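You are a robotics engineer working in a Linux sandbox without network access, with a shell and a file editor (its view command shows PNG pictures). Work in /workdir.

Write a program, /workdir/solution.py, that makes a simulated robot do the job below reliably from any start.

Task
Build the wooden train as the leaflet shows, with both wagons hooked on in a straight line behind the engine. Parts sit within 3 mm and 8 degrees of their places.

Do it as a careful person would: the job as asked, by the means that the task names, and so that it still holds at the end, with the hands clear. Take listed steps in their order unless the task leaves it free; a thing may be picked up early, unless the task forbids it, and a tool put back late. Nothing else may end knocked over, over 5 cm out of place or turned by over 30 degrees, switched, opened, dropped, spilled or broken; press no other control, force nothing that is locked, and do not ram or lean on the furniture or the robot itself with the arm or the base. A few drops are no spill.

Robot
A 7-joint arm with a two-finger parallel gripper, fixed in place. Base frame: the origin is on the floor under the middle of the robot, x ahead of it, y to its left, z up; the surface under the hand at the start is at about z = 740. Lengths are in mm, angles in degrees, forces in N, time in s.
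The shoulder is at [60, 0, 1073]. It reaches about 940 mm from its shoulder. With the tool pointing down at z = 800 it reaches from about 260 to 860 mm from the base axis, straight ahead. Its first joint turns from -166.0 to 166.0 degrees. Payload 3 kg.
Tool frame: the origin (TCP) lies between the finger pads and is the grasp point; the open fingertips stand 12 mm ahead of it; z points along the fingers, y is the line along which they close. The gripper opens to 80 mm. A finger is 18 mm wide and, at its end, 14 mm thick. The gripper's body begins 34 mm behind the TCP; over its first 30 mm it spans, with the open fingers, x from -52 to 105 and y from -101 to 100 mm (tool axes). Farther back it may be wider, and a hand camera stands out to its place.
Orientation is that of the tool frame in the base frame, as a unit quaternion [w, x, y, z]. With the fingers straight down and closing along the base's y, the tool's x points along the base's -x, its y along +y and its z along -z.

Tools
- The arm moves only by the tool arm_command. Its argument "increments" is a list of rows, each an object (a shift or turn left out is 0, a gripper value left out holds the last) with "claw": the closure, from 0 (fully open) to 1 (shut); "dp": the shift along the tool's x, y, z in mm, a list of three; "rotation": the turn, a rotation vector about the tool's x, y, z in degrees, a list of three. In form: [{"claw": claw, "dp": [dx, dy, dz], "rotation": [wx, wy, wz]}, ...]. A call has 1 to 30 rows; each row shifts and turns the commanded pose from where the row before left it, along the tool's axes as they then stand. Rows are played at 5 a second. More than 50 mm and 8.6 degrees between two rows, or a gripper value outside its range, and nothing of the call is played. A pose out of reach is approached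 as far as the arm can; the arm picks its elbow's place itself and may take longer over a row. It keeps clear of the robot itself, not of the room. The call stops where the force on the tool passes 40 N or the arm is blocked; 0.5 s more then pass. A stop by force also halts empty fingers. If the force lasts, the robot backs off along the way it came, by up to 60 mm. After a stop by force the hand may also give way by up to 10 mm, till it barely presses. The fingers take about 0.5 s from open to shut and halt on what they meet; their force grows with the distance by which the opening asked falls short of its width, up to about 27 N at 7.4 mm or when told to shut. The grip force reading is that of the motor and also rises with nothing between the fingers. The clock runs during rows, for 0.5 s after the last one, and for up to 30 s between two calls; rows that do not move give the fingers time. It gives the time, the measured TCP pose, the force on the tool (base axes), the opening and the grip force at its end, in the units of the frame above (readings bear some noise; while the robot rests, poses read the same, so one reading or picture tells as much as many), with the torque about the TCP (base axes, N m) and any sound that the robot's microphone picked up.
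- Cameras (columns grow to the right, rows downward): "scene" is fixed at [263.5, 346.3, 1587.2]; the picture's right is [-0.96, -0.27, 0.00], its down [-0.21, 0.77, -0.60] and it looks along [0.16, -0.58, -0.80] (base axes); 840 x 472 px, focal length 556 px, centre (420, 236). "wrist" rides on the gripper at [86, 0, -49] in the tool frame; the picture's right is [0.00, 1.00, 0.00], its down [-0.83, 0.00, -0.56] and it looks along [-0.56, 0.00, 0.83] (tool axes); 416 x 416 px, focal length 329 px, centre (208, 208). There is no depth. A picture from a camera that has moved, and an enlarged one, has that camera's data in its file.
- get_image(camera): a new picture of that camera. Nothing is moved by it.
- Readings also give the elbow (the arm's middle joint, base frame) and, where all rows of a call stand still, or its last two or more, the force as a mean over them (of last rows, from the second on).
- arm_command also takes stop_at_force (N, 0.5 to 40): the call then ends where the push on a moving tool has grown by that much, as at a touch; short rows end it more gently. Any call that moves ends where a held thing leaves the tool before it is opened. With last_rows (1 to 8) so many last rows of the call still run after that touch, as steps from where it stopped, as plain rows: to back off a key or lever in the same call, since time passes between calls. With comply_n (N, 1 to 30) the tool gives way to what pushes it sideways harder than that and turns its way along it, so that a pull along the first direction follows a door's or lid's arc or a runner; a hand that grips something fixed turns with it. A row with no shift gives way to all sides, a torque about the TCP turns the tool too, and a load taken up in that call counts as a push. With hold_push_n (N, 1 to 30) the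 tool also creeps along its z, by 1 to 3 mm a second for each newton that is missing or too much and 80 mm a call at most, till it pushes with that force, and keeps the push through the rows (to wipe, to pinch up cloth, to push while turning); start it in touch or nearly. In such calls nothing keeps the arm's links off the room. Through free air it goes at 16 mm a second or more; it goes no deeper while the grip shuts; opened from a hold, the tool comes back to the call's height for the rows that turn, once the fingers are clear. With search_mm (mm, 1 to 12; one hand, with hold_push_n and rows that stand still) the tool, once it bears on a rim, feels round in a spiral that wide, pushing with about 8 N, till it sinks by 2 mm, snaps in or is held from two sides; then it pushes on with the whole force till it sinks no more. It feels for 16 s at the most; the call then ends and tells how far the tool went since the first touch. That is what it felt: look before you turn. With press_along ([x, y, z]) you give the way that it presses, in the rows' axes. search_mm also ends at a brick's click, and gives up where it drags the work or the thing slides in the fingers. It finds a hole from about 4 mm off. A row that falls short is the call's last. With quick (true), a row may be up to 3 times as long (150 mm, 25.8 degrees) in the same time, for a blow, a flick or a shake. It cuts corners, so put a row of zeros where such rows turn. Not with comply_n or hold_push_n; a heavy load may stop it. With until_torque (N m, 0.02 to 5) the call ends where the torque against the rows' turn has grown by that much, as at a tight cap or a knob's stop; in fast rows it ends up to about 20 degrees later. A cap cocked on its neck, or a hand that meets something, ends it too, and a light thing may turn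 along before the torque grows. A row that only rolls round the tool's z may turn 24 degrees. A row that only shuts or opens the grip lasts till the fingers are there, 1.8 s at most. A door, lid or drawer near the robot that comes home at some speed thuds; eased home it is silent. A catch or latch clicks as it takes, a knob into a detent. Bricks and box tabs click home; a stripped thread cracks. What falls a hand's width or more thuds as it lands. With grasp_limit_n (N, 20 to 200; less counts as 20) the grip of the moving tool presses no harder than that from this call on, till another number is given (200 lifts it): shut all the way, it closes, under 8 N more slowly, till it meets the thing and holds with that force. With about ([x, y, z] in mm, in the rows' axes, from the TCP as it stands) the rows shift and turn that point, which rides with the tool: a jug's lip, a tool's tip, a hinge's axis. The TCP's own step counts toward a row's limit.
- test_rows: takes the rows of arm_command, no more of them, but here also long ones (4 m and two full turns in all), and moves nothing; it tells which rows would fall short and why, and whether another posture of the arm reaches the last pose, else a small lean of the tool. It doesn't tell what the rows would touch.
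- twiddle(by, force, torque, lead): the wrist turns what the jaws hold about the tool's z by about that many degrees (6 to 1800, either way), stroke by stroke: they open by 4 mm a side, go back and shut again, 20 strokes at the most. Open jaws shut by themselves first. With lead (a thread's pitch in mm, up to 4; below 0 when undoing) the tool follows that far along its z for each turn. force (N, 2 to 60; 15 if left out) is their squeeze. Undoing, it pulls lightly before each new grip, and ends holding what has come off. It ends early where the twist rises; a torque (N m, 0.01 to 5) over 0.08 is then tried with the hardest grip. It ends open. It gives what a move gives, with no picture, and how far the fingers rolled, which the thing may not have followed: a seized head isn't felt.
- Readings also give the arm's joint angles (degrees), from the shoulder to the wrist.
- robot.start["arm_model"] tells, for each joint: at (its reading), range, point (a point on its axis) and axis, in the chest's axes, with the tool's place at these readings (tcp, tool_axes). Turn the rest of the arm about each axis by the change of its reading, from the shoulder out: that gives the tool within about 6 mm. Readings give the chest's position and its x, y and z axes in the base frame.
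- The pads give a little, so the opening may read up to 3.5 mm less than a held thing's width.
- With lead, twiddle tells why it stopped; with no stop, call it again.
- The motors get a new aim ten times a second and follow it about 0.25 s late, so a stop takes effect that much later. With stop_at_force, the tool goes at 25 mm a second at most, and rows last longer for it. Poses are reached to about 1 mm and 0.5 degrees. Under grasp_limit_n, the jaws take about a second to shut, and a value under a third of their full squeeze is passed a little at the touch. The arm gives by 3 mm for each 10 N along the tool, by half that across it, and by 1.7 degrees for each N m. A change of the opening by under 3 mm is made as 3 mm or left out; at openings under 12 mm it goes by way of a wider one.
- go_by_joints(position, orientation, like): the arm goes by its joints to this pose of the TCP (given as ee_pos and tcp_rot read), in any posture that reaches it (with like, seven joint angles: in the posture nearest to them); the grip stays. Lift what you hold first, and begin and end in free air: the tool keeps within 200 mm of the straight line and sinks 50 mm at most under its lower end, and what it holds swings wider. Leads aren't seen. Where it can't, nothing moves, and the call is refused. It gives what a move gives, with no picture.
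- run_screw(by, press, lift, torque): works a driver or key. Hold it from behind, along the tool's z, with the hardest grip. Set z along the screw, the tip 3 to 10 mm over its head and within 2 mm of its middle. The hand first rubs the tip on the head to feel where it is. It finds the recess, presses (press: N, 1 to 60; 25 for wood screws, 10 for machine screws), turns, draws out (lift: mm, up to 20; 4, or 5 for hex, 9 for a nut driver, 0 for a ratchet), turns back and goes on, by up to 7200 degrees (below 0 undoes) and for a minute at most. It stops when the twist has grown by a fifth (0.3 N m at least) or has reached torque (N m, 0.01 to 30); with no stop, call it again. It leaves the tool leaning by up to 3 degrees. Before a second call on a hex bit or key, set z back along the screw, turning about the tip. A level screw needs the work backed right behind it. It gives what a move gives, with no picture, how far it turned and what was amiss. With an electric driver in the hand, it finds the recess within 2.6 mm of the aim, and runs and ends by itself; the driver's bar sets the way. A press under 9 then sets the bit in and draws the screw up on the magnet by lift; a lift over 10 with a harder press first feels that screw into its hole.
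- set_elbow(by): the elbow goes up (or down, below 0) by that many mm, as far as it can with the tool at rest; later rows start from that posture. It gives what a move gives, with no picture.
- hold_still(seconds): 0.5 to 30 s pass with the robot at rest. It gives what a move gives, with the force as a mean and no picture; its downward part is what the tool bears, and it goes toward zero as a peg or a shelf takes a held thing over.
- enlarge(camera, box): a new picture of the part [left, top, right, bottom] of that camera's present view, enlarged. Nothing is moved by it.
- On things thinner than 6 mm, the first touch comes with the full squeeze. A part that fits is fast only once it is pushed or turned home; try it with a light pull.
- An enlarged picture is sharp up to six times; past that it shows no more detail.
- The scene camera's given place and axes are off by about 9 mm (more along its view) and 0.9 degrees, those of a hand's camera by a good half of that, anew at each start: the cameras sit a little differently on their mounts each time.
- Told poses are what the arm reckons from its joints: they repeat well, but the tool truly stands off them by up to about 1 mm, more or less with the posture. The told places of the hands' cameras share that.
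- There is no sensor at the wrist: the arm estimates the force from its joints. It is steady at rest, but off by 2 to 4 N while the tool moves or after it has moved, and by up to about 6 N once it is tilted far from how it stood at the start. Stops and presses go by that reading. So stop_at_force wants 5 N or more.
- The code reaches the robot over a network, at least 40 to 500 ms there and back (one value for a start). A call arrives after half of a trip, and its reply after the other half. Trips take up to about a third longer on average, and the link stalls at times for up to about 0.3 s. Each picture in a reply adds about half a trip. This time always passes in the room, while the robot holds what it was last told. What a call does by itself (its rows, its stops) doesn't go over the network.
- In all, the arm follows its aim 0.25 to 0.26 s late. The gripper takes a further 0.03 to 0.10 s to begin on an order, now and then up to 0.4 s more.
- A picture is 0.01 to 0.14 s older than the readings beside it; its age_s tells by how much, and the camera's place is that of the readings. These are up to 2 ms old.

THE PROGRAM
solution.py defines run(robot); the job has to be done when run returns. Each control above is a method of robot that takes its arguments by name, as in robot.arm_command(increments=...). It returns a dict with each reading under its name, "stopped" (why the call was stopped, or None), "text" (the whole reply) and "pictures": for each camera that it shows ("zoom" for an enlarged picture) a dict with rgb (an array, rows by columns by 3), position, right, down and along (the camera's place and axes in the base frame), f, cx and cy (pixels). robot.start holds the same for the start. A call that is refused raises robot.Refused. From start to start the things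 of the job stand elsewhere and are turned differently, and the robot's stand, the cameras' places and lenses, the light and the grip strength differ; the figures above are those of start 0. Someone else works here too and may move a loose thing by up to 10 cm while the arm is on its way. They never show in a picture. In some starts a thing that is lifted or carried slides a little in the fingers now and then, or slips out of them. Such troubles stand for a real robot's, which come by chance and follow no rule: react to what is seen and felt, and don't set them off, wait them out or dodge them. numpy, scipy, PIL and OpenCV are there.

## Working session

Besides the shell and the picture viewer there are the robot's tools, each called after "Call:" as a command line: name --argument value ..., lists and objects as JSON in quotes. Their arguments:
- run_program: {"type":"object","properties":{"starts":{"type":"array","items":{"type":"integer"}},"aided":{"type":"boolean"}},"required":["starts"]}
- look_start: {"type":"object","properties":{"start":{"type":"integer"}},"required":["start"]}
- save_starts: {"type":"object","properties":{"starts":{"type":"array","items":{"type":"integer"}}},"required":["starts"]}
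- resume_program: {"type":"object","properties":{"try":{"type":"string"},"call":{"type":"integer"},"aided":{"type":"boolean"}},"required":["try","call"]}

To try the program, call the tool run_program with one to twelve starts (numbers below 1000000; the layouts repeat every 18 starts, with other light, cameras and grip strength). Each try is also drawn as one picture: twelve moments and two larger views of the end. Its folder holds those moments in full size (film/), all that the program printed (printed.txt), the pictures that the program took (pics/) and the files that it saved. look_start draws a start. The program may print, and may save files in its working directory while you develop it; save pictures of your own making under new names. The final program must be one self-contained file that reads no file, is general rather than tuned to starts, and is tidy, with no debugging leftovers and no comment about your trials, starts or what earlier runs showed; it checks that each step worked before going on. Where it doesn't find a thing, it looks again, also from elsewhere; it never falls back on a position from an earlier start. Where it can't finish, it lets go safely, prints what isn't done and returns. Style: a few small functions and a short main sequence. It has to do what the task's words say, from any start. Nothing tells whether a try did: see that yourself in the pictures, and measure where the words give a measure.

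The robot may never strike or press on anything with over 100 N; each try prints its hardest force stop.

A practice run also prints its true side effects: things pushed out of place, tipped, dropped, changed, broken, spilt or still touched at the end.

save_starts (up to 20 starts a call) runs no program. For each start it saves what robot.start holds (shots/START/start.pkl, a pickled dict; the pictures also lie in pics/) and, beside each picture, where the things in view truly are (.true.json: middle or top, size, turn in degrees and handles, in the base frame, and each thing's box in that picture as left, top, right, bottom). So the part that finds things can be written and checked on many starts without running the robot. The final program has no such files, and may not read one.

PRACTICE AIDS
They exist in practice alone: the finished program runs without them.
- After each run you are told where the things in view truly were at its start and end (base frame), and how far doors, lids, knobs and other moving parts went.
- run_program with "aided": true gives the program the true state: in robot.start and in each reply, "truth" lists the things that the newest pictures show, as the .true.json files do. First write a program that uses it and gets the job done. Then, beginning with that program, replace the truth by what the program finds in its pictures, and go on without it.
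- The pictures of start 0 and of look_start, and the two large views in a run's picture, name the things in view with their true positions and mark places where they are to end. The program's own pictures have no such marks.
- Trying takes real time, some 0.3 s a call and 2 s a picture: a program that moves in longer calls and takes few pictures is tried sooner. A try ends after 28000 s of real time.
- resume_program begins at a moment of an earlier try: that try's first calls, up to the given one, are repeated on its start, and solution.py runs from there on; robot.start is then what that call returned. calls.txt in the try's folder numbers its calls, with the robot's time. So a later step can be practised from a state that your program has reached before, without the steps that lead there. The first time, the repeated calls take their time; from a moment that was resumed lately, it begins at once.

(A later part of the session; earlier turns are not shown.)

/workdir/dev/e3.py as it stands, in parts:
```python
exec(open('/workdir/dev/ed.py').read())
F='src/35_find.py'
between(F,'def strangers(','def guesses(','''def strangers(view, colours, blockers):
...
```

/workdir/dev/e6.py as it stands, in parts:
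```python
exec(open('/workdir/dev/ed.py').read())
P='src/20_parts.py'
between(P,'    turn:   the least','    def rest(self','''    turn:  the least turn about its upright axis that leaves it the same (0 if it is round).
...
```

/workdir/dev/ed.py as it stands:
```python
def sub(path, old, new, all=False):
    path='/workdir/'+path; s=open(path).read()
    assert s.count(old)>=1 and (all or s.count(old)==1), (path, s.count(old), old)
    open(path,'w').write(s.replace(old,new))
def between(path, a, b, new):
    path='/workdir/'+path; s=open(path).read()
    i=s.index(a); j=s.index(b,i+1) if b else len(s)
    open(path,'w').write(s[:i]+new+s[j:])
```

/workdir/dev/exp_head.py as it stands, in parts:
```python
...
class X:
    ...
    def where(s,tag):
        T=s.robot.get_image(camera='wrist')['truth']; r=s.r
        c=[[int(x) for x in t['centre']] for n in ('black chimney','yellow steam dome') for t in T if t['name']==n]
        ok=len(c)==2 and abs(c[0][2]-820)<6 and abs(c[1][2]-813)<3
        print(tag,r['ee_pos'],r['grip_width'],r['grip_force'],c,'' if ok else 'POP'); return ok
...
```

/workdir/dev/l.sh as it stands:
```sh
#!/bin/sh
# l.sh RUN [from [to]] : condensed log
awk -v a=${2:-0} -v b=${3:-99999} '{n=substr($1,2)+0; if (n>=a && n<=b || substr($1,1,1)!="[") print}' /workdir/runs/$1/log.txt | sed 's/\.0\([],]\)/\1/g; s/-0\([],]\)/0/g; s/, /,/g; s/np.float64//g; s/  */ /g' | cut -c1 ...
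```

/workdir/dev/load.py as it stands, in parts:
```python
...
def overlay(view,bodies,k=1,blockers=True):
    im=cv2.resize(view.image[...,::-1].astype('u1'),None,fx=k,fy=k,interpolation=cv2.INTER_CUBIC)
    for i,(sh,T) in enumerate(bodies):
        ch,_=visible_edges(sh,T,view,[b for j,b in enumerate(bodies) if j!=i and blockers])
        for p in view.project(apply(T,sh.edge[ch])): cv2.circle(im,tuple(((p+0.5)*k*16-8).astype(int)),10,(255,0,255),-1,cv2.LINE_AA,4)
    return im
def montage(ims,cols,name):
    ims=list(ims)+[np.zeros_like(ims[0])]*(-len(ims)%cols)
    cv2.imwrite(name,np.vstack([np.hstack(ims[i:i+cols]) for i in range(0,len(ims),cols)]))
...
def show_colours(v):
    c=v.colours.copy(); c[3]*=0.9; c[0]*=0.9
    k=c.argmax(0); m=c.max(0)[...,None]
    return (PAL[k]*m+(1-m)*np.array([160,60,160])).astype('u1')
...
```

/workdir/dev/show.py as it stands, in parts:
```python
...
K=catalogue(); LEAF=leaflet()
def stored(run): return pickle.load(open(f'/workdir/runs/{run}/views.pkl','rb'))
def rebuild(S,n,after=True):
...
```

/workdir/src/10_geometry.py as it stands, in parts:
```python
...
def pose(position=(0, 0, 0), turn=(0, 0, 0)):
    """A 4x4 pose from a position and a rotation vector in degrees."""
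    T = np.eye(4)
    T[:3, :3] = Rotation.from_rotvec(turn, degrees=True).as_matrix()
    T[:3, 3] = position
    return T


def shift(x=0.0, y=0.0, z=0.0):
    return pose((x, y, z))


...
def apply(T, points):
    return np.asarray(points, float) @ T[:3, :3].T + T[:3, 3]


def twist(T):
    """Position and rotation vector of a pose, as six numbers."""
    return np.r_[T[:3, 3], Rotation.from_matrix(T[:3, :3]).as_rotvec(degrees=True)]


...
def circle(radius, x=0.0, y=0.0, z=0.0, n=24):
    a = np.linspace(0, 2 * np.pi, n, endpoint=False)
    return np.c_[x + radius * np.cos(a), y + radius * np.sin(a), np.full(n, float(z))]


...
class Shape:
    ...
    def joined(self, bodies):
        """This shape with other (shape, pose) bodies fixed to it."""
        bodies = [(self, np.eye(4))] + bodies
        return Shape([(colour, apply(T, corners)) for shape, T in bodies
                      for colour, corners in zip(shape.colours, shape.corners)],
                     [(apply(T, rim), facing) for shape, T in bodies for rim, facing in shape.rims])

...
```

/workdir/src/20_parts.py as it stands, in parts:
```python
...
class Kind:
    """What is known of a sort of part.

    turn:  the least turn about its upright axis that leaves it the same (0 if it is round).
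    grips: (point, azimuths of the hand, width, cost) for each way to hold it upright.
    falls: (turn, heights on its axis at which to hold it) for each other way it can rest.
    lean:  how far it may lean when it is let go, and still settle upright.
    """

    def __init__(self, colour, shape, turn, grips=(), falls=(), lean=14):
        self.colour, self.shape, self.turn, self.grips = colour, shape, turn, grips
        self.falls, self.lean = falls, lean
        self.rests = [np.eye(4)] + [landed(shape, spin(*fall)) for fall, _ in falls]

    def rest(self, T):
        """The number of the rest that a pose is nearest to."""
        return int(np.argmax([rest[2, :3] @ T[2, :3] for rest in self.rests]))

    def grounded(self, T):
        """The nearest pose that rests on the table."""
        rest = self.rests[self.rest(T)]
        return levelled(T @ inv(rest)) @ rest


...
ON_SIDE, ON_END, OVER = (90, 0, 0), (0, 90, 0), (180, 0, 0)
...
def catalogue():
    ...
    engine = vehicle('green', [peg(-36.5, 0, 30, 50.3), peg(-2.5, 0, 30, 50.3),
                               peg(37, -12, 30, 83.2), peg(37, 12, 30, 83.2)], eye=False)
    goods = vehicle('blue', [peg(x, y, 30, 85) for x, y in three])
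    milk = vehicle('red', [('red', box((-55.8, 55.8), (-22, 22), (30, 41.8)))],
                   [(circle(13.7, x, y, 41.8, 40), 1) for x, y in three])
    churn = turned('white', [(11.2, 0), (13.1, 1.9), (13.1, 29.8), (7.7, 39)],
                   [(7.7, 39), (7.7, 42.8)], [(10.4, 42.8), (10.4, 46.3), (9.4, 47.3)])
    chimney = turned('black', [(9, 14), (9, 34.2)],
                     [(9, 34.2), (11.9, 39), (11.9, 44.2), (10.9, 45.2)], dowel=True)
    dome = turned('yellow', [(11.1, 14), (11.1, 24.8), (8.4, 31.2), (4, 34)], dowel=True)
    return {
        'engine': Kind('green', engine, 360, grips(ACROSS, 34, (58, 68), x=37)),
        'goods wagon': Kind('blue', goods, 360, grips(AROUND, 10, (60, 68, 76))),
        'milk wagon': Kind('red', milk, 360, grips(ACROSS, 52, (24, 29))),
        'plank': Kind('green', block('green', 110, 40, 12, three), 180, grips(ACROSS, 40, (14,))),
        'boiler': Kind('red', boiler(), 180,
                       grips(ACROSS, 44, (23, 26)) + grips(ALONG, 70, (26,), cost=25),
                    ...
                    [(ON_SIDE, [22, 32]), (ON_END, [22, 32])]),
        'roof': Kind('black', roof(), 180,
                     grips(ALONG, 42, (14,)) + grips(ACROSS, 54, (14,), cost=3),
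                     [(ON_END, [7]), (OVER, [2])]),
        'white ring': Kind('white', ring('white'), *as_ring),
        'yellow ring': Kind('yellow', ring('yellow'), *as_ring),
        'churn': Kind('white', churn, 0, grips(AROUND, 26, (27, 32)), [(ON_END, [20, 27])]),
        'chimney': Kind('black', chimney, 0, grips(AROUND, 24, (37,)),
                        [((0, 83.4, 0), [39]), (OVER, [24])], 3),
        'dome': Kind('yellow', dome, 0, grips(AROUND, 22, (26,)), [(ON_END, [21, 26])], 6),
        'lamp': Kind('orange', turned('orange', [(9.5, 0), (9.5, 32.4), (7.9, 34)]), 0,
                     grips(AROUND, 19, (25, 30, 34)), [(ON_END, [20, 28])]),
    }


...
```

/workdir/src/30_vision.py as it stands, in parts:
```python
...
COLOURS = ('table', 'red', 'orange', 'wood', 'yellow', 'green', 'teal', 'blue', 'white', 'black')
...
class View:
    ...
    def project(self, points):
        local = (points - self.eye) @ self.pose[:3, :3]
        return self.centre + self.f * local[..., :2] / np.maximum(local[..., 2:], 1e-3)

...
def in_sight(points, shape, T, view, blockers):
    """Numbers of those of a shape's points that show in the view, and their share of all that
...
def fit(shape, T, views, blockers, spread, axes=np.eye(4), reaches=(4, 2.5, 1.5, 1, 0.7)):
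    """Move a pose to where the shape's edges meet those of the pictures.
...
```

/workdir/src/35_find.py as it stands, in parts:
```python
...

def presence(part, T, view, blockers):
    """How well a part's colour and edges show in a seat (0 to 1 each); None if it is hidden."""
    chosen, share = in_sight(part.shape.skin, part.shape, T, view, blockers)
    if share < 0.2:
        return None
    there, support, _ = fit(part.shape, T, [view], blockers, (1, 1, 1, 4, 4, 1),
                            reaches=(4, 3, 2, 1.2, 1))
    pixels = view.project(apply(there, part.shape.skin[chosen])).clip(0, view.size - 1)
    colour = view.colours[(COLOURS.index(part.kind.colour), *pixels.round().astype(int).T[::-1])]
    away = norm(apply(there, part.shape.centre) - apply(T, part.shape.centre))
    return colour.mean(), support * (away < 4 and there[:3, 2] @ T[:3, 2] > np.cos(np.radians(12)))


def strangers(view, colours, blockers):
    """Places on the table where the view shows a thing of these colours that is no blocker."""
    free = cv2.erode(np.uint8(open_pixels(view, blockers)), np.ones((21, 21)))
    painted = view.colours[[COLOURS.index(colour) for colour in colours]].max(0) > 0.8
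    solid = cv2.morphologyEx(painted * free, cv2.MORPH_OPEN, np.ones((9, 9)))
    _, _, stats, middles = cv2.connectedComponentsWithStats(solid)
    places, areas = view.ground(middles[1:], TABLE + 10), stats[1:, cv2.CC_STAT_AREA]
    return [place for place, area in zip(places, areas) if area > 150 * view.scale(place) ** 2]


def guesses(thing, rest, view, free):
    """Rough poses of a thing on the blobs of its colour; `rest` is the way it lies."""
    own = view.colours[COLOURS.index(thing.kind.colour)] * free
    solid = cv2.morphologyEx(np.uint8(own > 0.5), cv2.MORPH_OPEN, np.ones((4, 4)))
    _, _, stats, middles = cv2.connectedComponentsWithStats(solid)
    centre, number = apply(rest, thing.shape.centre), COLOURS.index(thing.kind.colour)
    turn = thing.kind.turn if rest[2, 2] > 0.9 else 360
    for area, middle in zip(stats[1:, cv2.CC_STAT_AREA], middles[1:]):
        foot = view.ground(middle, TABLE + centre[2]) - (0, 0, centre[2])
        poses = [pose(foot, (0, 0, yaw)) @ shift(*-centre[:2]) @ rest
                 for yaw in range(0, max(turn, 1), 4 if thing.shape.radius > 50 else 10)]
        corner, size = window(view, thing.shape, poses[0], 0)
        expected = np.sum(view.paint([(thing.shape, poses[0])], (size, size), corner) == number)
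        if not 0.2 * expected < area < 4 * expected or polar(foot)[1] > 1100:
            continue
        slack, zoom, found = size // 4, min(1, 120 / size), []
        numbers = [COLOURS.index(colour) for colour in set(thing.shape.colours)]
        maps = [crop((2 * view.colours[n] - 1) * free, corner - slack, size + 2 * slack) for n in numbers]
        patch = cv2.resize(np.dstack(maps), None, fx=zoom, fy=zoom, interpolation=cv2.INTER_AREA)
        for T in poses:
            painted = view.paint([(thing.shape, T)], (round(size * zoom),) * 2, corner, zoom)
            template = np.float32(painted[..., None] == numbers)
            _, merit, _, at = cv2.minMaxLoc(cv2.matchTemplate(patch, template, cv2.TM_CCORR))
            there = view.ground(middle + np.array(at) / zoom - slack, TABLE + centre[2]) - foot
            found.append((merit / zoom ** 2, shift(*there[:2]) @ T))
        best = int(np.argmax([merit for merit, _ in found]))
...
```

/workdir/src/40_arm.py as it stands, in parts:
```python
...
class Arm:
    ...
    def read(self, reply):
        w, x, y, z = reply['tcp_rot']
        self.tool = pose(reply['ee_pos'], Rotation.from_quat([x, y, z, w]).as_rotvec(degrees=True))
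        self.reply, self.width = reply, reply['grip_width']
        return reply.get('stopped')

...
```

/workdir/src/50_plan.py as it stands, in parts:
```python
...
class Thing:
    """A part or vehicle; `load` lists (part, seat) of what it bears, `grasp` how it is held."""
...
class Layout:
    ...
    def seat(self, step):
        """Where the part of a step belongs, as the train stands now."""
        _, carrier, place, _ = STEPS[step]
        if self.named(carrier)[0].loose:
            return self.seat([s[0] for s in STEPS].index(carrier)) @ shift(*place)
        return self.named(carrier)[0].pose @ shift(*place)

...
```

View /workdir/dev/a.png

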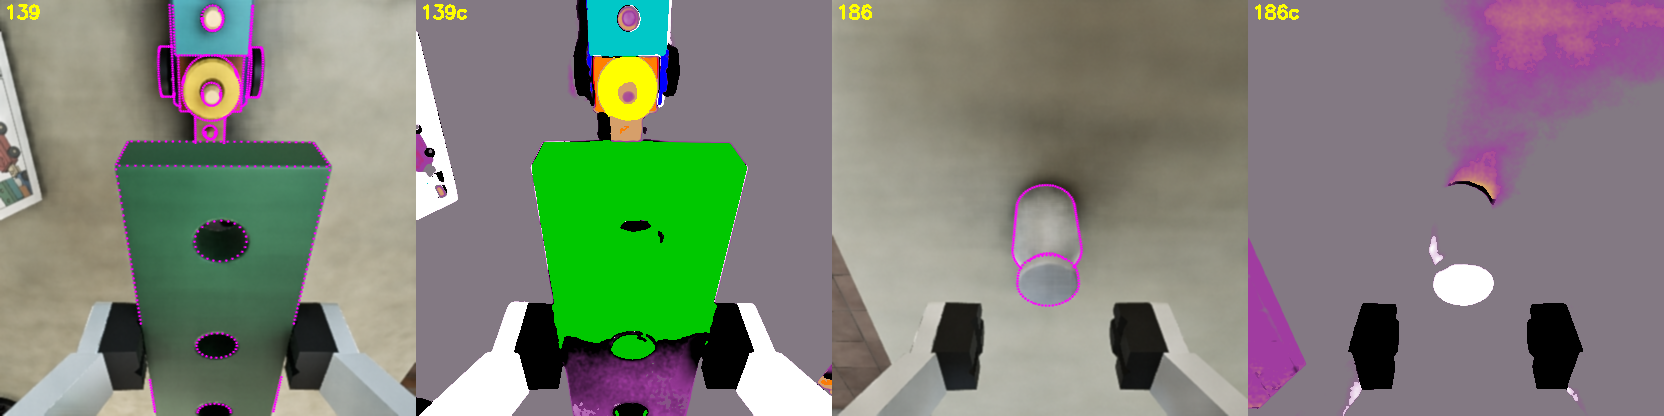

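```bash
cd /workdir && rm -rf dev/src_1 && cp -r src dev/src_1 && grep -n "load \[.*,.*\]" runs/053_start*/log.txt | grep -o "^[^ ]* [^ ]*   load \[[0-9, ]*\]" | grep "," ; grep -n "TROUBLE" runs/053_start8/log.txt runs/053_start14/log.txt runs/053_start15/log.txt | cut -c1-150; W=200 dev/l.sh 053_start14 130 175 | tail -22
```

```text
runs/053_start13/log.txt:190:[183 t303]   load [71, 72, 73]
runs/053_start14/log.txt:124:[120 t220]   load [46, 47, 48]
runs/053_start8/log.txt:183:[164 t283]   load [64, 65, 66]
runs/053_start8/log.txt:547:[486 t845]   load [184, 185, 186]
runs/053_start8/log.txt:552:[492 t860]   load [187, 188, 189]
runs/053_start8/log.txt:565:[512 t909]   load [196, 197, 198]
runs/053_start8/log.txt:570:[518 t925]   load [199, 200, 201]
runs/053_start8/log.txt:583:[537 t971]   load [208, 209, 210]
runs/053_start8/log.txt:588:[543 t985]   load [211, 212, 213]
runs/053_start8/log.txt:64:[64 t116] TROUBLE something is in the way v28 [0.83] [0.95]
runs/053_start8/log.txt:184:[164 t283] TROUBLE not in its seat: chimney v66 [0.22, 0.17] [0.79]
runs/053_start8/log.txt:243:[219 t410] TROUBLE the engine is not where it was v89 [0.38] [0.86]
runs/053_start8/log.txt:556:[498 t876] TROUBLE the engine is not where it was v192 [0.44] [0.84]
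runs/053_start8/log.txt:574:[524 t944] TROUBLE the engine is not where it was v204 [0.44] [0.84]
runs/053_start8/log.txt:592:[549 t1002] TROUBLE the engine is not where it was v216 [0.47] [0.84]
runs/053_start14/log.txt:125:[120 t220] TROUBLE not in its seat: dome v48 [0.04, 0.05] [0.8]
runs/053_start14/log.txt:167:[164 t321] TROUBLE no clear way for the hand v64 [0.29, 0.22] [0.89]
runs/053_start14/log.txt:176:[171 t338] TROUBLE no clear way for the hand v67 [0.89, 0.9] [0.0, 0.0]
runs/053_start14/log.txt:184:[177 t355] TROUBLE no clear way for the hand v70 [0.91, 0.9] [0.0, 0.0]
runs/053_start14/log.txt:192:[183 t372] TROUBLE no clear way for the hand v73 [0.93, 0.91] [0.0, 0.0]
runs/053_start14/log.txt:200:[189 t388] TROUBLE no clear way for the hand v76 [0.93, 0.89] [0.0, 0.0]
runs/053_start15/log.txt:118:[108 t198] TROUBLE the engine is not where it was v46 [0.14] [0.54]
[158 t312] locate dome v[62] [0,-0.2,1.1,-0.2,0,0] sup [0.99] ov [0.92] sh 1.00
[158 t312] strangers [[195,975,750],[819,1684,750],[208,1644,750]]
[159 t314] close [23.4,0.1,49.8,-0.1,0 -0.2] err [0.2,0,0.3,-0.1,0.1,0.1]
[160 t314] locate dome v[62,63] [0.3,0 -0.4,-0.2,0,0 sup [1] ov [0.89] sh 1.00
[161 t318] descend 29.6 fix [-0.2,-0.1,0.5,-0.1,0 -0.2] err [-0.3,0.4,0.4,0 0.1,0.3] F [-0.5,0,0.6]
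[162 t319] jaws 0 21.0 23.8
[163 t321] move [-18.3,0,-41.1,0 0,0 err [0.1,0.3,0.3,0 0.1,0.3] F [-0.9,-0.1,-3.3] 
[164 t321] hold v64 [0,0,0,0 0,0 SLID [-0.9,0.2,-1.1,0.2,2.3,0.1] sup 0.97/0.65 n 28 sh 0.54 w 21.0
[164 t321] TROUBLE no clear way for the hand v64 [0.29,0.22] [0.89]
[165 t323] move [-6.6,0,-14.9,0 0,0 err [0.1,-0.1,0.1,0 0.1,0.3] F [-0.6,-0.5,-2.1] 
[166 t327] travel [66,525,992,0 -15,0] err [-0.2,0.8,-0.1,-0.1,-0.1,-0.2] j [68.6,9.4,-2.3,116.3,0.5,69.2,-0.5]
[167 t327] hold v65 [0.2,-0.1,-0.2,-0.1,0 0] sup 0.81/0.81 n 1 sh 0.66 w 21.0
[168 t332] travel [64,559,994,72,-6,-19] err [-0.2,-0.2,0,-0.1,0.1,0] j [71.4,11.2,-1.7,115.2,-20.2,63.4,-55.9]
[169 t332] hold v66 [0 0.1,0 0.2,0 -0.2] sup 0.93/0.93 n 1 sh 0.66 w 21.0
[170 t338] travel [68,560,994,-72,-6,19] err [-0.4,0.7,0.3,0,-0.1,-0.3] j [71.7,11.5,-9.2,115,22.4,63.9,54.2]
[171 t338] hold v67 [0.1,-0.2,0 -0.4,0,0.3] sup 0.95/0.95 n 1 sh 0.66 w 21.0
[171 t338] parking dome 0 [297.9,514.4,740.2,-2.1,2.5,80.2]
[171 t338] TROUBLE no clear way for the hand v67 [0.89,0.9] [0,0]
[172 t344] travel [68,519,992,0 -15,0] err [-0.6,0.5,0,0.1,0.2,0.2] j [70.9,8.7,-2.7,117.2,0.4,69.3,-0.1]
[173 t344] hold v68 [0.3,-0.3,-0.2,-0.1,0 0.1] sup 0.81/0.81 n 1 sh 0.66 w 21.0
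[174 t348] travel [66,554,994,72,-6,-19] err [-0.4,-0.4,-0.1,-0.1,0.1,0.3] j [73.6,10.5,-2,116.1,-20.2,63.3,-55.6]
[175 t348] hold v69 [0.2,-0.2,-0.2,-0.1,0 0.1] sup 0.86/0.86 n 1 sh 0.66 w 21.0
```

View /workdir/runs/053_start8/film.png

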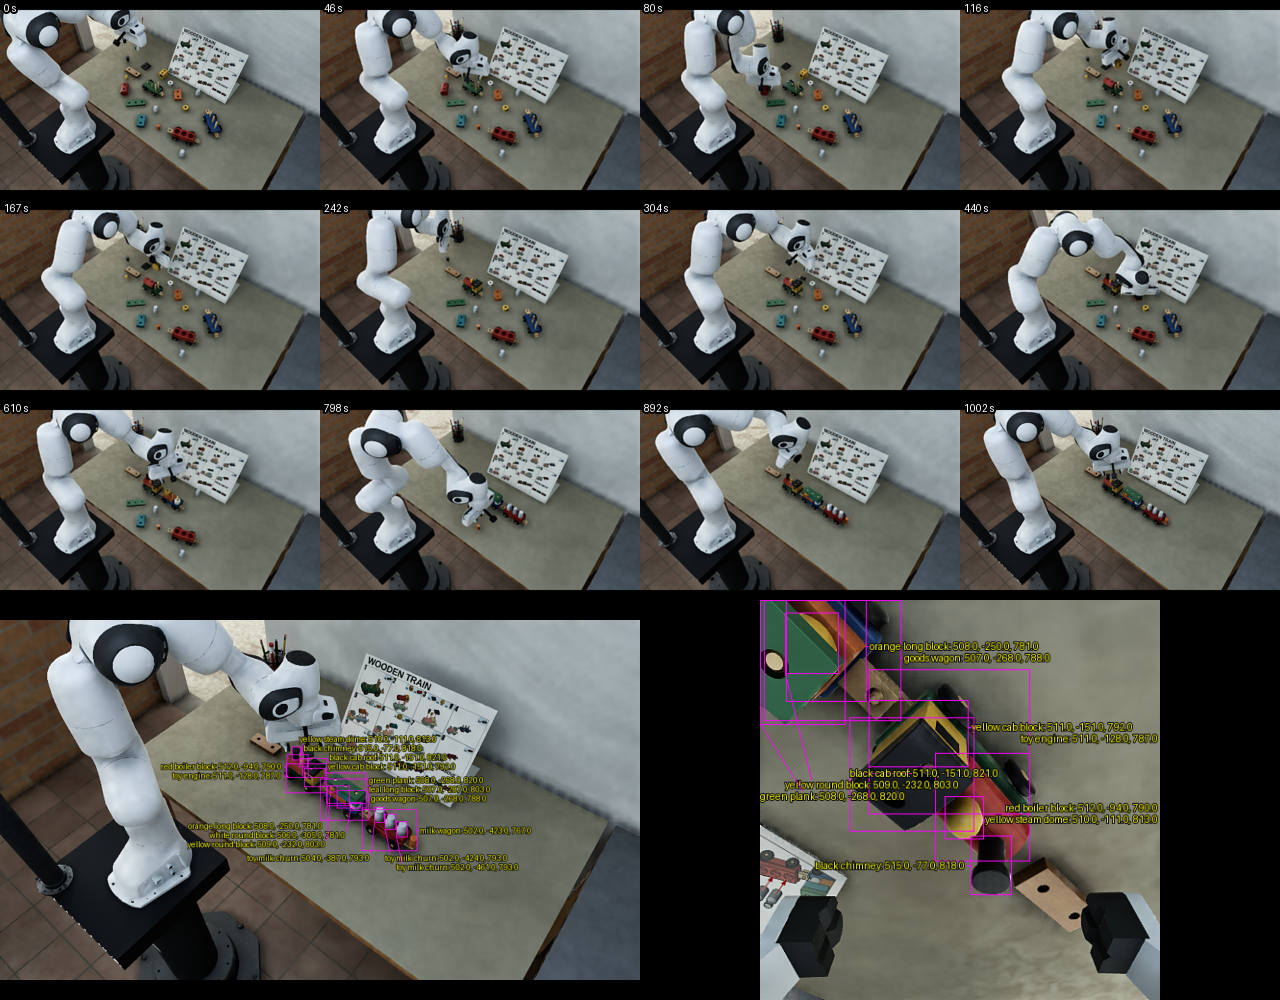

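```bash
cd /workdir && ls runs/053_start8/film | head -30; ls runs/053_start8/pics | tail -4; cat runs/053_start8/printed.txt | head; grep -rl '"tilt"' runs/0[1-5]*/ 2>/dev/null | head -5
```

```text
00_0s.png
01_46s.png
02_80s.png
03_116s.png
04_167s.png
05_242s.png
06_304s.png
07_440s.png
08_610s.png
09_798s.png
10_892s.png
11_1002s.png
600_wrist.json
600_wrist.png
602_wrist.json
602_wrist.png
done 16 real 968 cpu 76 ['1:something is in the way', '4:not in its seat: chimney', '5:the engine is not where it was', '16:the engine is not where it was', '16:the engine is not where it was', '16:the engine is not where it was']
```

```bash
cd /workdir && cat > /tmp/e1.py <<'EOF'
exec(open('/workdir/dev/ed.py').read())
between('src/35_find.py','def presence(','def strangers(','''def presence(part, T, views, blockers):
    """How well a part's colour and edges show near a pose (0 to 1; None if hidden), and where."""
    shape, scores = part.shape, []
    views = [view for view in views if in_sight(shape.skin, shape, T, view, blockers)[1] > 0.2]
    T = fit(shape, T, views, blockers, (2, 2, 2, 6, 6, 1), reaches=(5, 4, 3, 2, 1.2, 1))[0]
    for view in views:
        points = apply(T, shape.skin[in_sight(shape.skin, shape, T, view, blockers)[0]])
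        columns, rows = view.project(points).round().astype(int).T
        colour = view.colours[COLOURS.index(part.kind.colour), rows, columns]
        support = fit(shape, T, [view], blockers, (0.1,) * 6, reaches=(1.2,))[1]
        scores.append((colour.sum() / (len(colour) + 1) + support) / 2)
    return np.mean(scores) if scores else None, T


def seated(part, T, seat):
    """Is the pose T that of a part in its seat, with the play that it has there?"""
    away = norm(apply(T, part.shape.centre) - apply(seat, part.shape.centre))
    return away < 3.5 and T[:3, 2] @ seat[:3, 2] > np.cos(np.radians(12))


def whereabouts(part, seat, views, blockers):
    """The seat if a part is in it, its pose if it is perched above that, and else None."""
    score, T = presence(part, seat, views, blockers)
    if score is None or score > 0.8 and seated(part, T, seat):
        return seat
    leans = [(0, 0)] + [(24 * x, 24 * y) for x, y, _ in circle(1, n=8)]
    fits = [(score, T)] + [presence(part, seat @ pose((0, 0, rise), (*lean, 0)), views, blockers)
                           for rise, lean in product((5, 12), leans)]
    score, T = max(((score + 0.08, seat) if seated(part, T, seat) else (score, T)
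                    for score, T in fits if score is not None), key=lambda entry: entry[0])
    return T if score > 0.5 else None


''')
sub('src/35_find.py','''        numbers = [COLOURS.index(colour) for colour in set(thing.shape.colours)]
''','')
sub('src/35_find.py','''    turn = thing.kind.turn if rest[2, 2] > 0.9 else 360
''','''    numbers = [COLOURS.index(c) for c in dict.fromkeys([thing.kind.colour] + thing.shape.colours)][:4]
    turn = thing.kind.turn if rest[2, 2] > 0.9 else 360
''')
EOF
python3 /tmp/e1.py && cat > dev/t_where.py <<'EOF'
__name__='x'; exec(open('/workdir/dev/show.py').read())
_p=presence; LOG=[]
def presence(*a):
    r=_p(*a); LOG.append(r); return r
def case(run,ns,car='engine'):
    S=stored(run); R=[rebuild(S,n) for n in ns]; vs=[r[0] for r in R]; e=S[ns[0]-1]
    name,T,load=[t for t in e['things'] if t[0]==car][0]
    B=[(K[n].shape,P) for n,P,_ in e['things'] if n!=car]
    full=K[car].shape.joined([(K[p].shape,s) for p,s in load])
    T,sup,_=fit(full,T,vs,B,(3,3,.5,.1,.1,3),reaches=(5,4,2.5,1.5,1,.7)); out=[]
    for p,s in load:
        LOG.clear(); t=time.time(); part=Thing(p,K[p]); seat=T@s
        W=whereabouts(part,seat,vs,B+[(K[car].shape,T)]+[(K[q].shape,T@u) for q,u in load if u is not s])
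        if LOG[0][0] is None: out.append(f'{p} hidden'); continue
        ins=[r for r in LOG if r[0] is not None and seated(part,r[1],seat)]; outs=[r for r in LOG if r[0] is not None and not seated(part,r[1],seat)]
        b=lambda L:(lambda r:f'{r[0]:.2f}{twist(inv(seat)@r[1])[:5].round().astype(int).tolist()}')(max(L,key=lambda r:r[0])) if L else '-'
        out.append(f'{p} {"SEAT" if W is seat else "GONE" if W is None else "PERCH"} {b(ins)} {b(outs) if len(LOG)>1 else ""} {time.time()-t:.1f}s')
    print(run,ns,f'{sup:.2f}',*out,sep='\n  ' if len(sys.argv)>1 else ' | ')
if 'CASES' in os.environ:
    for c in eval(os.environ['CASES']): case(*c)
EOF
CASES="[('053_start13',[71,72,73]),('053_start13',[63]),('053_start14',[46,47,48]),('053_start8',[64,65,66]),('053_start8',[190,191,192]),('053_start8',[184,185,186],'milk wagon'),('053_start8',[187,188,189],'goods wagon')]" python3 dev/t_where.py v
```

```text
053_start13
  [71, 72, 73]
  0.70
  boiler SEAT 0.84[1, 2, -1, 8, -1]  0.1s
  cab SEAT 0.81[0, 0, -1, 1, 0]  0.1s
  roof SEAT 0.82[0, 0, 0, 1, -1]  0.1s
  dome PERCH - 0.75[2, 0, 12, -3, -24] 1.3s
  chimney SEAT 0.57[1, -1, 1, 3, -1] 0.42[0, 1, 12, 4, 0] 1.3s
053_start13
  [63]
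  0.75
  boiler SEAT 0.85[-1, 0, 2, 0, 2]  0.0s
  cab SEAT 0.93[0, -1, 1, -1, -2]  0.0s
  roof SEAT 0.86[0, 0, 0, -2, -1]  0.0s
  dome PERCH - 0.75[1, 2, 14, 2, -25] 0.5s
053_start14
  [46, 47, 48]
  0.66
  boiler SEAT 0.87[0, -1, -1, -1, 0]  0.1s
  cab SEAT 0.80[0, 0, -1, 0, -1] 0.55[1, 2, 4, 24, -1] 1.3s
  roof SEAT 0.85[0, 0, 0, 1, 0]  0.1s
  dome GONE - 0.20[-2, -3, 7, -29, -14] 1.3s
053_start8
  [64, 65, 66]
  0.65
  boiler SEAT 0.91[0, 1, -1, 3, 0]  0.1s
  cab SEAT 0.83[0, 0, 0, 0, 1]  0.1s
  roof SEAT 0.85[0, 0, 0, 1, -1]  0.1s
  dome SEAT 0.84[-1, 0, 0, -6, 0]  0.1s
  chimney GONE 0.12[4, 0, 2, 1, -5] 0.13[0, -1, 13, -16, -17] 1.3s
053_start8
  [190, 191, 192]
  0.43
  boiler SEAT 0.86[0, 0, -1, 0, 0]  0.1s
  cab SEAT 0.83[-1, 0, 0, 0, 0]  0.1s
  roof SEAT 0.83[-1, 0, 0, 1, 0]  0.1s
  dome SEAT 0.85[0, 0, 0, -6, 0]  0.1s
  chimney SEAT 0.58[1, -2, 1, 0, 1] 0.43[-2, 1, 12, 5, 2] 1.1s
053_start8
  [184, 185, 186]
  0.75
  churn SEAT 0.79[0, 0, 1, 1, 0] 0.57[0, 0, 7, 1, 0] 1.1s
  churn SEAT 0.76[0, -1, 1, -1, 0] 0.64[0, 0, 4, 0, 0] 1.1s
  churn SEAT 0.79[1, 1, 0, 0, -1] 0.69[1, 1, 4, 1, -1] 1.0s
  lamp SEAT 0.86[-1, 0, 1, 0, 0]  0.0s
053_start8
  [187, 188, 189]
  0.86
  orange block SEAT 0.83[0, 0, 1, -1, 2]  0.1s
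  white ring hidden
  yellow ring SEAT 0.90[0, 0, 0, 0, 1]  0.0s
  teal block SEAT 0.88[0, 0, 1, 0, 0]  0.1s
  plank SEAT 0.87[0, 0, 0, 0, 0]  0.1s
```

```bash
cd /workdir && cat > /tmp/v.py <<'EOF'
__name__='x'; exec(open('/workdir/dev/show.py').read())
ims=[]
for run,ns in (('053_start13',[71,72,73]),('053_start8',[190,191,192])):
    S=stored(run); vs=[rebuild(S,n)[0] for n in ns]; e=S[ns[0]-1]
    name,T,load=[t for t in e['things'] if t[0]=='engine'][0]
    p,s=load[-1]; others=[(K['engine'].shape,T)]+[(K[q].shape,T@u) for q,u in load[:-1]]
    sc,W=presence(Thing(p,K[p]),T@s,vs,others); print(sc,twist(inv(T@s)@W).round(1))
    for v in vs:
        v.image=np.clip(255*(v.image/255)**0.6,0,255); k=4
        im=overlay(v,[(K[p].shape,W)],k); c=(v.project(apply(W,(0,0,28)))*k).astype(int)
        ims.append(cv2.getRectSubPix(im,(300,330),tuple(map(float,c))))
montage(ims,6,'/workdir/dev/a.png')
EOF
python3 /tmp/v.py
```

```text
0.5546673638164682 [ 2.1 -0.8  1.4  2.6 -2.2 -0. ]
0.5744052615623699 [-0.6 -3.9  0.6 -1.9  0.7 -0.1]
```

View /workdir/dev/a.png

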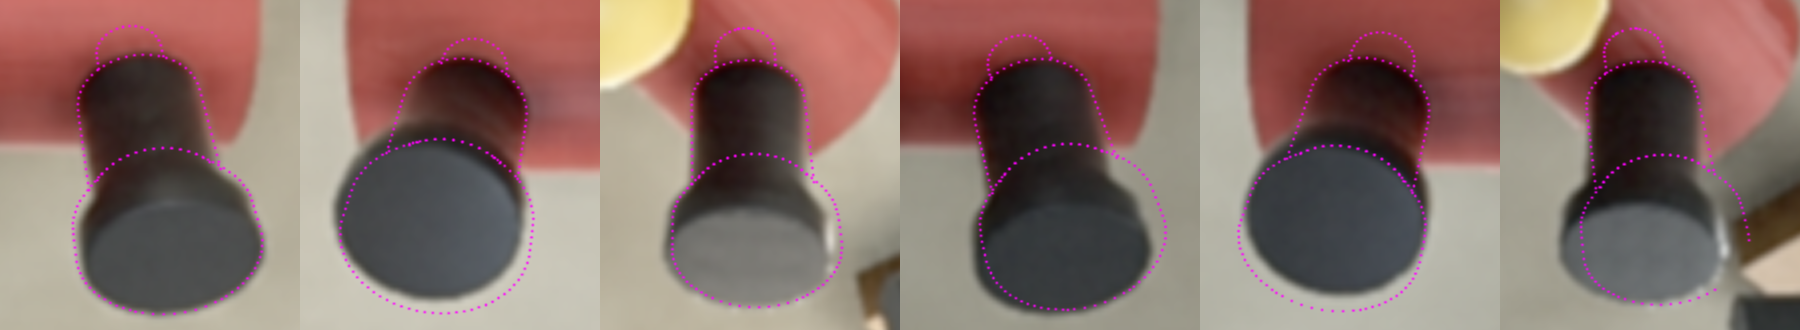

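```bash
cd /workdir && cat > /tmp/e2.py <<'EOF'
exec(open('/workdir/dev/ed.py').read())
sub('src/20_parts.py','(11.9, 44.2), (10.9, 45.2)]','(11.9, 43), (11.3, 45.2)]')
between('src/35_find.py','def presence(','    for view in views:\n        points = apply(T, shape.skin[in_sight','''def presence(part, T, views, blockers, spread=(2, 2, 2, 6, 6, 1)):
    """How well a part's colour and edges show near a pose (0 to 1; None if hidden), and where."""
    shape, scores = part.shape, []
    views = [view for view in views if in_sight(shape.skin, shape, T, view, blockers)[1] > 0.2]
    T = fit(shape, T, views, blockers, spread, reaches=(4, 3, 2, 1.5, 1.2, 1))[0]
''')
between('src/35_find.py','def whereabouts(','def strangers(','''def at_home(part, seat, views, blockers):
    """How well a part shows in its seat, upright or leaning to a side; None if it is hidden."""
    starts = [seat @ pose((0, 0, 7), (lean, 0, 0)) @ shift(z=-7) for lean in part.kind.rocks]
    fits = [presence(part, T, views, blockers, (0.2, 0.2, 0.1, 0.2, 0.2, 0.2)) for T in starts]
    scores = [score * seated(part, T, seat) for score, T in fits if score is not None]
    return max(scores, default=None)


def whereabouts(part, seat, views, blockers):
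    """The seat if a part is in it, its pose if it is perched above that, and else None."""
    score = at_home(part, seat, views, blockers)
    if score is None or score > 0.7:
        return seat
    leans = [(0, 0)] + [(24 * x, 24 * y) for x, y, _ in circle(1, n=8)]
    fits = [presence(part, seat @ pose((0, 0, rise), (*lean, 0)), views, blockers)
            for rise, lean in product((5, 12), leans)]
    score, T = max(((score + 0.08, seat) if seated(part, T, seat) else (score, T)
                    for score, T in [(score, seat)] + fits if score is not None),
                   key=lambda entry: entry[0])
    return T if score > 0.5 else None


''')
sub('src/20_parts.py','''    lean:  how far it may lean when it is let go, and still settle upright.
''','''    lean:  how far it may lean when it is let go, and still settle upright.
    rocks: the leans to the side that it can have in its seat.
''')
sub('src/20_parts.py','falls=(), lean=14):','falls=(), lean=14, rocks=(0,)):')
sub('src/20_parts.py','self.falls, self.lean = falls, lean','self.falls, self.lean, self.rocks = falls, lean, rocks')
sub('src/20_parts.py',"(OVER, [24])], 3),","(OVER, [24])], 3, (0, 6, -6)),")
sub('src/20_parts.py',"[(ON_END, [21, 26])], 6),","\n                     [(ON_END, [21, 26])], 6, (0, 6, -6)),")
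sub('src/20_parts.py',"(26,)), \n","(26,)),\n")
EOF
python3 /tmp/e2.py; CASES="[('053_start13',[71,72,73]),('053_start13',[63]),('053_start13',[70]),('053_start14',[46,47,48]),('053_start8',[64,65,66]),('053_start8',[190,191,192]),('053_start8',[56]),('053_start8',[184,185,186],'milk wagon'),('053_start8',[187,188,189],'goods wagon')]" python3 dev/t_where.py
```

```text
053_start13 | [71, 72, 73] | 0.69 | boiler SEAT 0.79[0, 0, 0, 0, 0]  0.1s | cab SEAT 0.80[0, 0, 0, 0, 0]  0.1s | roof SEAT 0.83[0, 0, 0, 0, 0]  0.1s | dome PERCH 0.43[0, 0, 0, 0, 0] 0.73[1, -1, 12, -6, -22] 1.2s | chimney SEAT 0.62[1, 0, 0, 6, 0] 0.41[0, 1, 12, 3, 0] 1.3s
053_start13 | [63] | 0.75 | boiler SEAT 0.82[0, 0, 0, 0, 0]  0.0s | cab SEAT 0.93[0, 0, 0, 0, 0]  0.0s | roof SEAT 0.87[0, 0, 0, 0, 0]  0.0s | dome PERCH 0.66[0, 0, 0, 0, 0] 0.75[4, -2, 7, -8, -17] 0.4s
053_start13 | [70] | 0.52 | boiler SEAT 0.78[0, 0, 0, 0, 0]  0.0s | cab hidden | roof SEAT 0.91[0, 0, 0, 0, 0]  0.0s | dome PERCH 0.68[0, -1, 0, -6, 0] 0.84[5, 0, 17, -2, -34] 0.4s | chimney SEAT 0.48[1, 0, 0, 6, 0] 0.39[3, 0, 12, 18, 9] 0.5s
053_start14 | [46, 47, 48] | 0.66 | boiler SEAT 0.91[0, 0, 0, 0, 0]  0.1s | cab SEAT 0.79[0, 0, 0, 0, 0]  0.1s | roof SEAT 0.83[0, 0, 0, 0, 0]  0.1s | dome GONE 0.05[0, 0, 0, 0, 0] 0.17[0, 0, 11, 4, -23] 1.1s
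053_start8 | [64, 65, 66] | 0.64 | boiler SEAT 0.90[0, 0, 0, 0, 0]  0.1s | cab SEAT 0.80[0, 0, 0, 0, 0]  0.1s | roof SEAT 0.85[0, 0, 0, 0, 0]  0.1s | dome SEAT 0.84[-1, 0, 0, -6, 0] - 0.1s | chimney GONE 0.11[2, 1, 3, 1, 0] 0.13[0, -2, 6, -23, 21] 1.2s
053_start8 | [190, 191, 192] | 0.43 | boiler SEAT 0.85[0, 0, 0, 0, 0]  0.1s | cab SEAT 0.81[-1, 0, 0, 0, 0]  0.1s | roof SEAT 0.84[-1, 0, 0, 0, 0]  0.1s | dome SEAT 0.84[0, 0, 0, -6, 0] - 0.1s | chimney SEAT 0.55[0, -1, 2, 2, 2] 0.41[-2, 1, 13, 2, 2] 1.0s
053_start8 | [56] | 0.77 | boiler SEAT 0.85[0, 0, 0, 0, 0]  0.0s | cab SEAT 0.95[0, 0, 0, 0, 0]  0.0s | roof SEAT 0.92[0, 0, 0, 0, 0]  0.0s | dome SEAT 0.78[0, 0, 0, 6, 0] - 0.0s
053_start8 | [184, 185, 186] | 0.75 | churn SEAT 0.80[0, 0, 0, 0, 0]  0.0s | churn SEAT 0.78[0, 0, 0, 0, 0]  0.0s | churn SEAT 0.79[0, 0, 0, 0, 0]  0.0s | lamp SEAT 0.86[-1, 0, 0, 0, 0]  0.0s
053_start8 | [187, 188, 189] | 0.86 | orange block SEAT 0.81[0, 0, 0, 0, 0]  0.0s | white ring hidden | yellow ring SEAT 0.91[0, 0, 0, 0, 0]  0.0s | teal block SEAT 0.86[0, 0, 0, 0, 0]  0.1s | plank SEAT 0.88[0, 0, 0, 0, 0]  0.1s
```

```bash
cd /workdir && cat > /tmp/v.py <<'EOF'
__name__='x'; exec(open('/workdir/dev/show.py').read())
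ims=[];ims2=[]
for run,ns in (('053_start13',[71,72,73]),('053_start8',[190,191,192])):
    S=stored(run); vs=[rebuild(S,n)[0] for n in ns]; e=S[ns[0]-1]
    name,T,load=[t for t in e['things'] if t[0]=='engine'][0]
    p,s=load[-1]; others=[(K['engine'].shape,T)]+[(K[q].shape,T@u) for q,u in load[:-1]]
    R=[presence(Thing(p,K[p]),T@s@pose((0,0,7),(l,0,0))@shift(z=-7),vs,others,(1,1,.3,3,3,1)) for l in (0,7,-7)]
    print([(round(sc,2),twist(inv(T@s)@W).round(1).tolist()) for sc,W in R], twist(inv(T)@T@s).round())
    sc,W=max(R,key=lambda r:r[0])
    for v in vs:
        k=4; c=(v.project(apply(W,(0,0,28)))*k).astype(int)
        print(round(fit(K[p].shape,W,[v],others,(.1,)*6,reaches=(1.2,))[1],2),end=' ')
        ims2.append(cv2.getRectSubPix(cv2.resize(show_colours(v),None,fx=k,fy=k),(280,300),tuple(map(float,c))))
        v.image=np.clip(255*(v.image/255)**0.6,0,255)
        im=overlay(v,[(K[p].shape,W)],k)
        ims.append(cv2.getRectSubPix(im,(280,300),tuple(map(float,c))))
montage(ims+ims2,6,'/workdir/dev/a.png')
EOF
python3 /tmp/v.py
```

```text
[(np.float64(0.49), [2.5, -2.4, 0.8, -1.7, -2.9, 0.0]), (np.float64(0.66), [1.7, 0.1, 0.5, 6.3, -0.6, -0.2]), (np.float64(0.41), [2.1, -3.5, 0.3, -7.6, -1.9, 0.0])] [-37.   0.  56.   0.   0. 180.]
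0.82 0.8 0.77 [(np.float64(0.55), [-0.3, -3.9, 0.3, -2.3, 0.3, -0.0]), (np.float64(0.66), [-1.2, -1.1, -0.1, 5.8, 3.4, -0.3]), (np.float64(0.34), [-0.8, -2.2, 0.0, -8.2, 1.4, 0.0])] [-36.   0.  56.  -0.  -0. 135.]
0.71 0.84 0.7 
```

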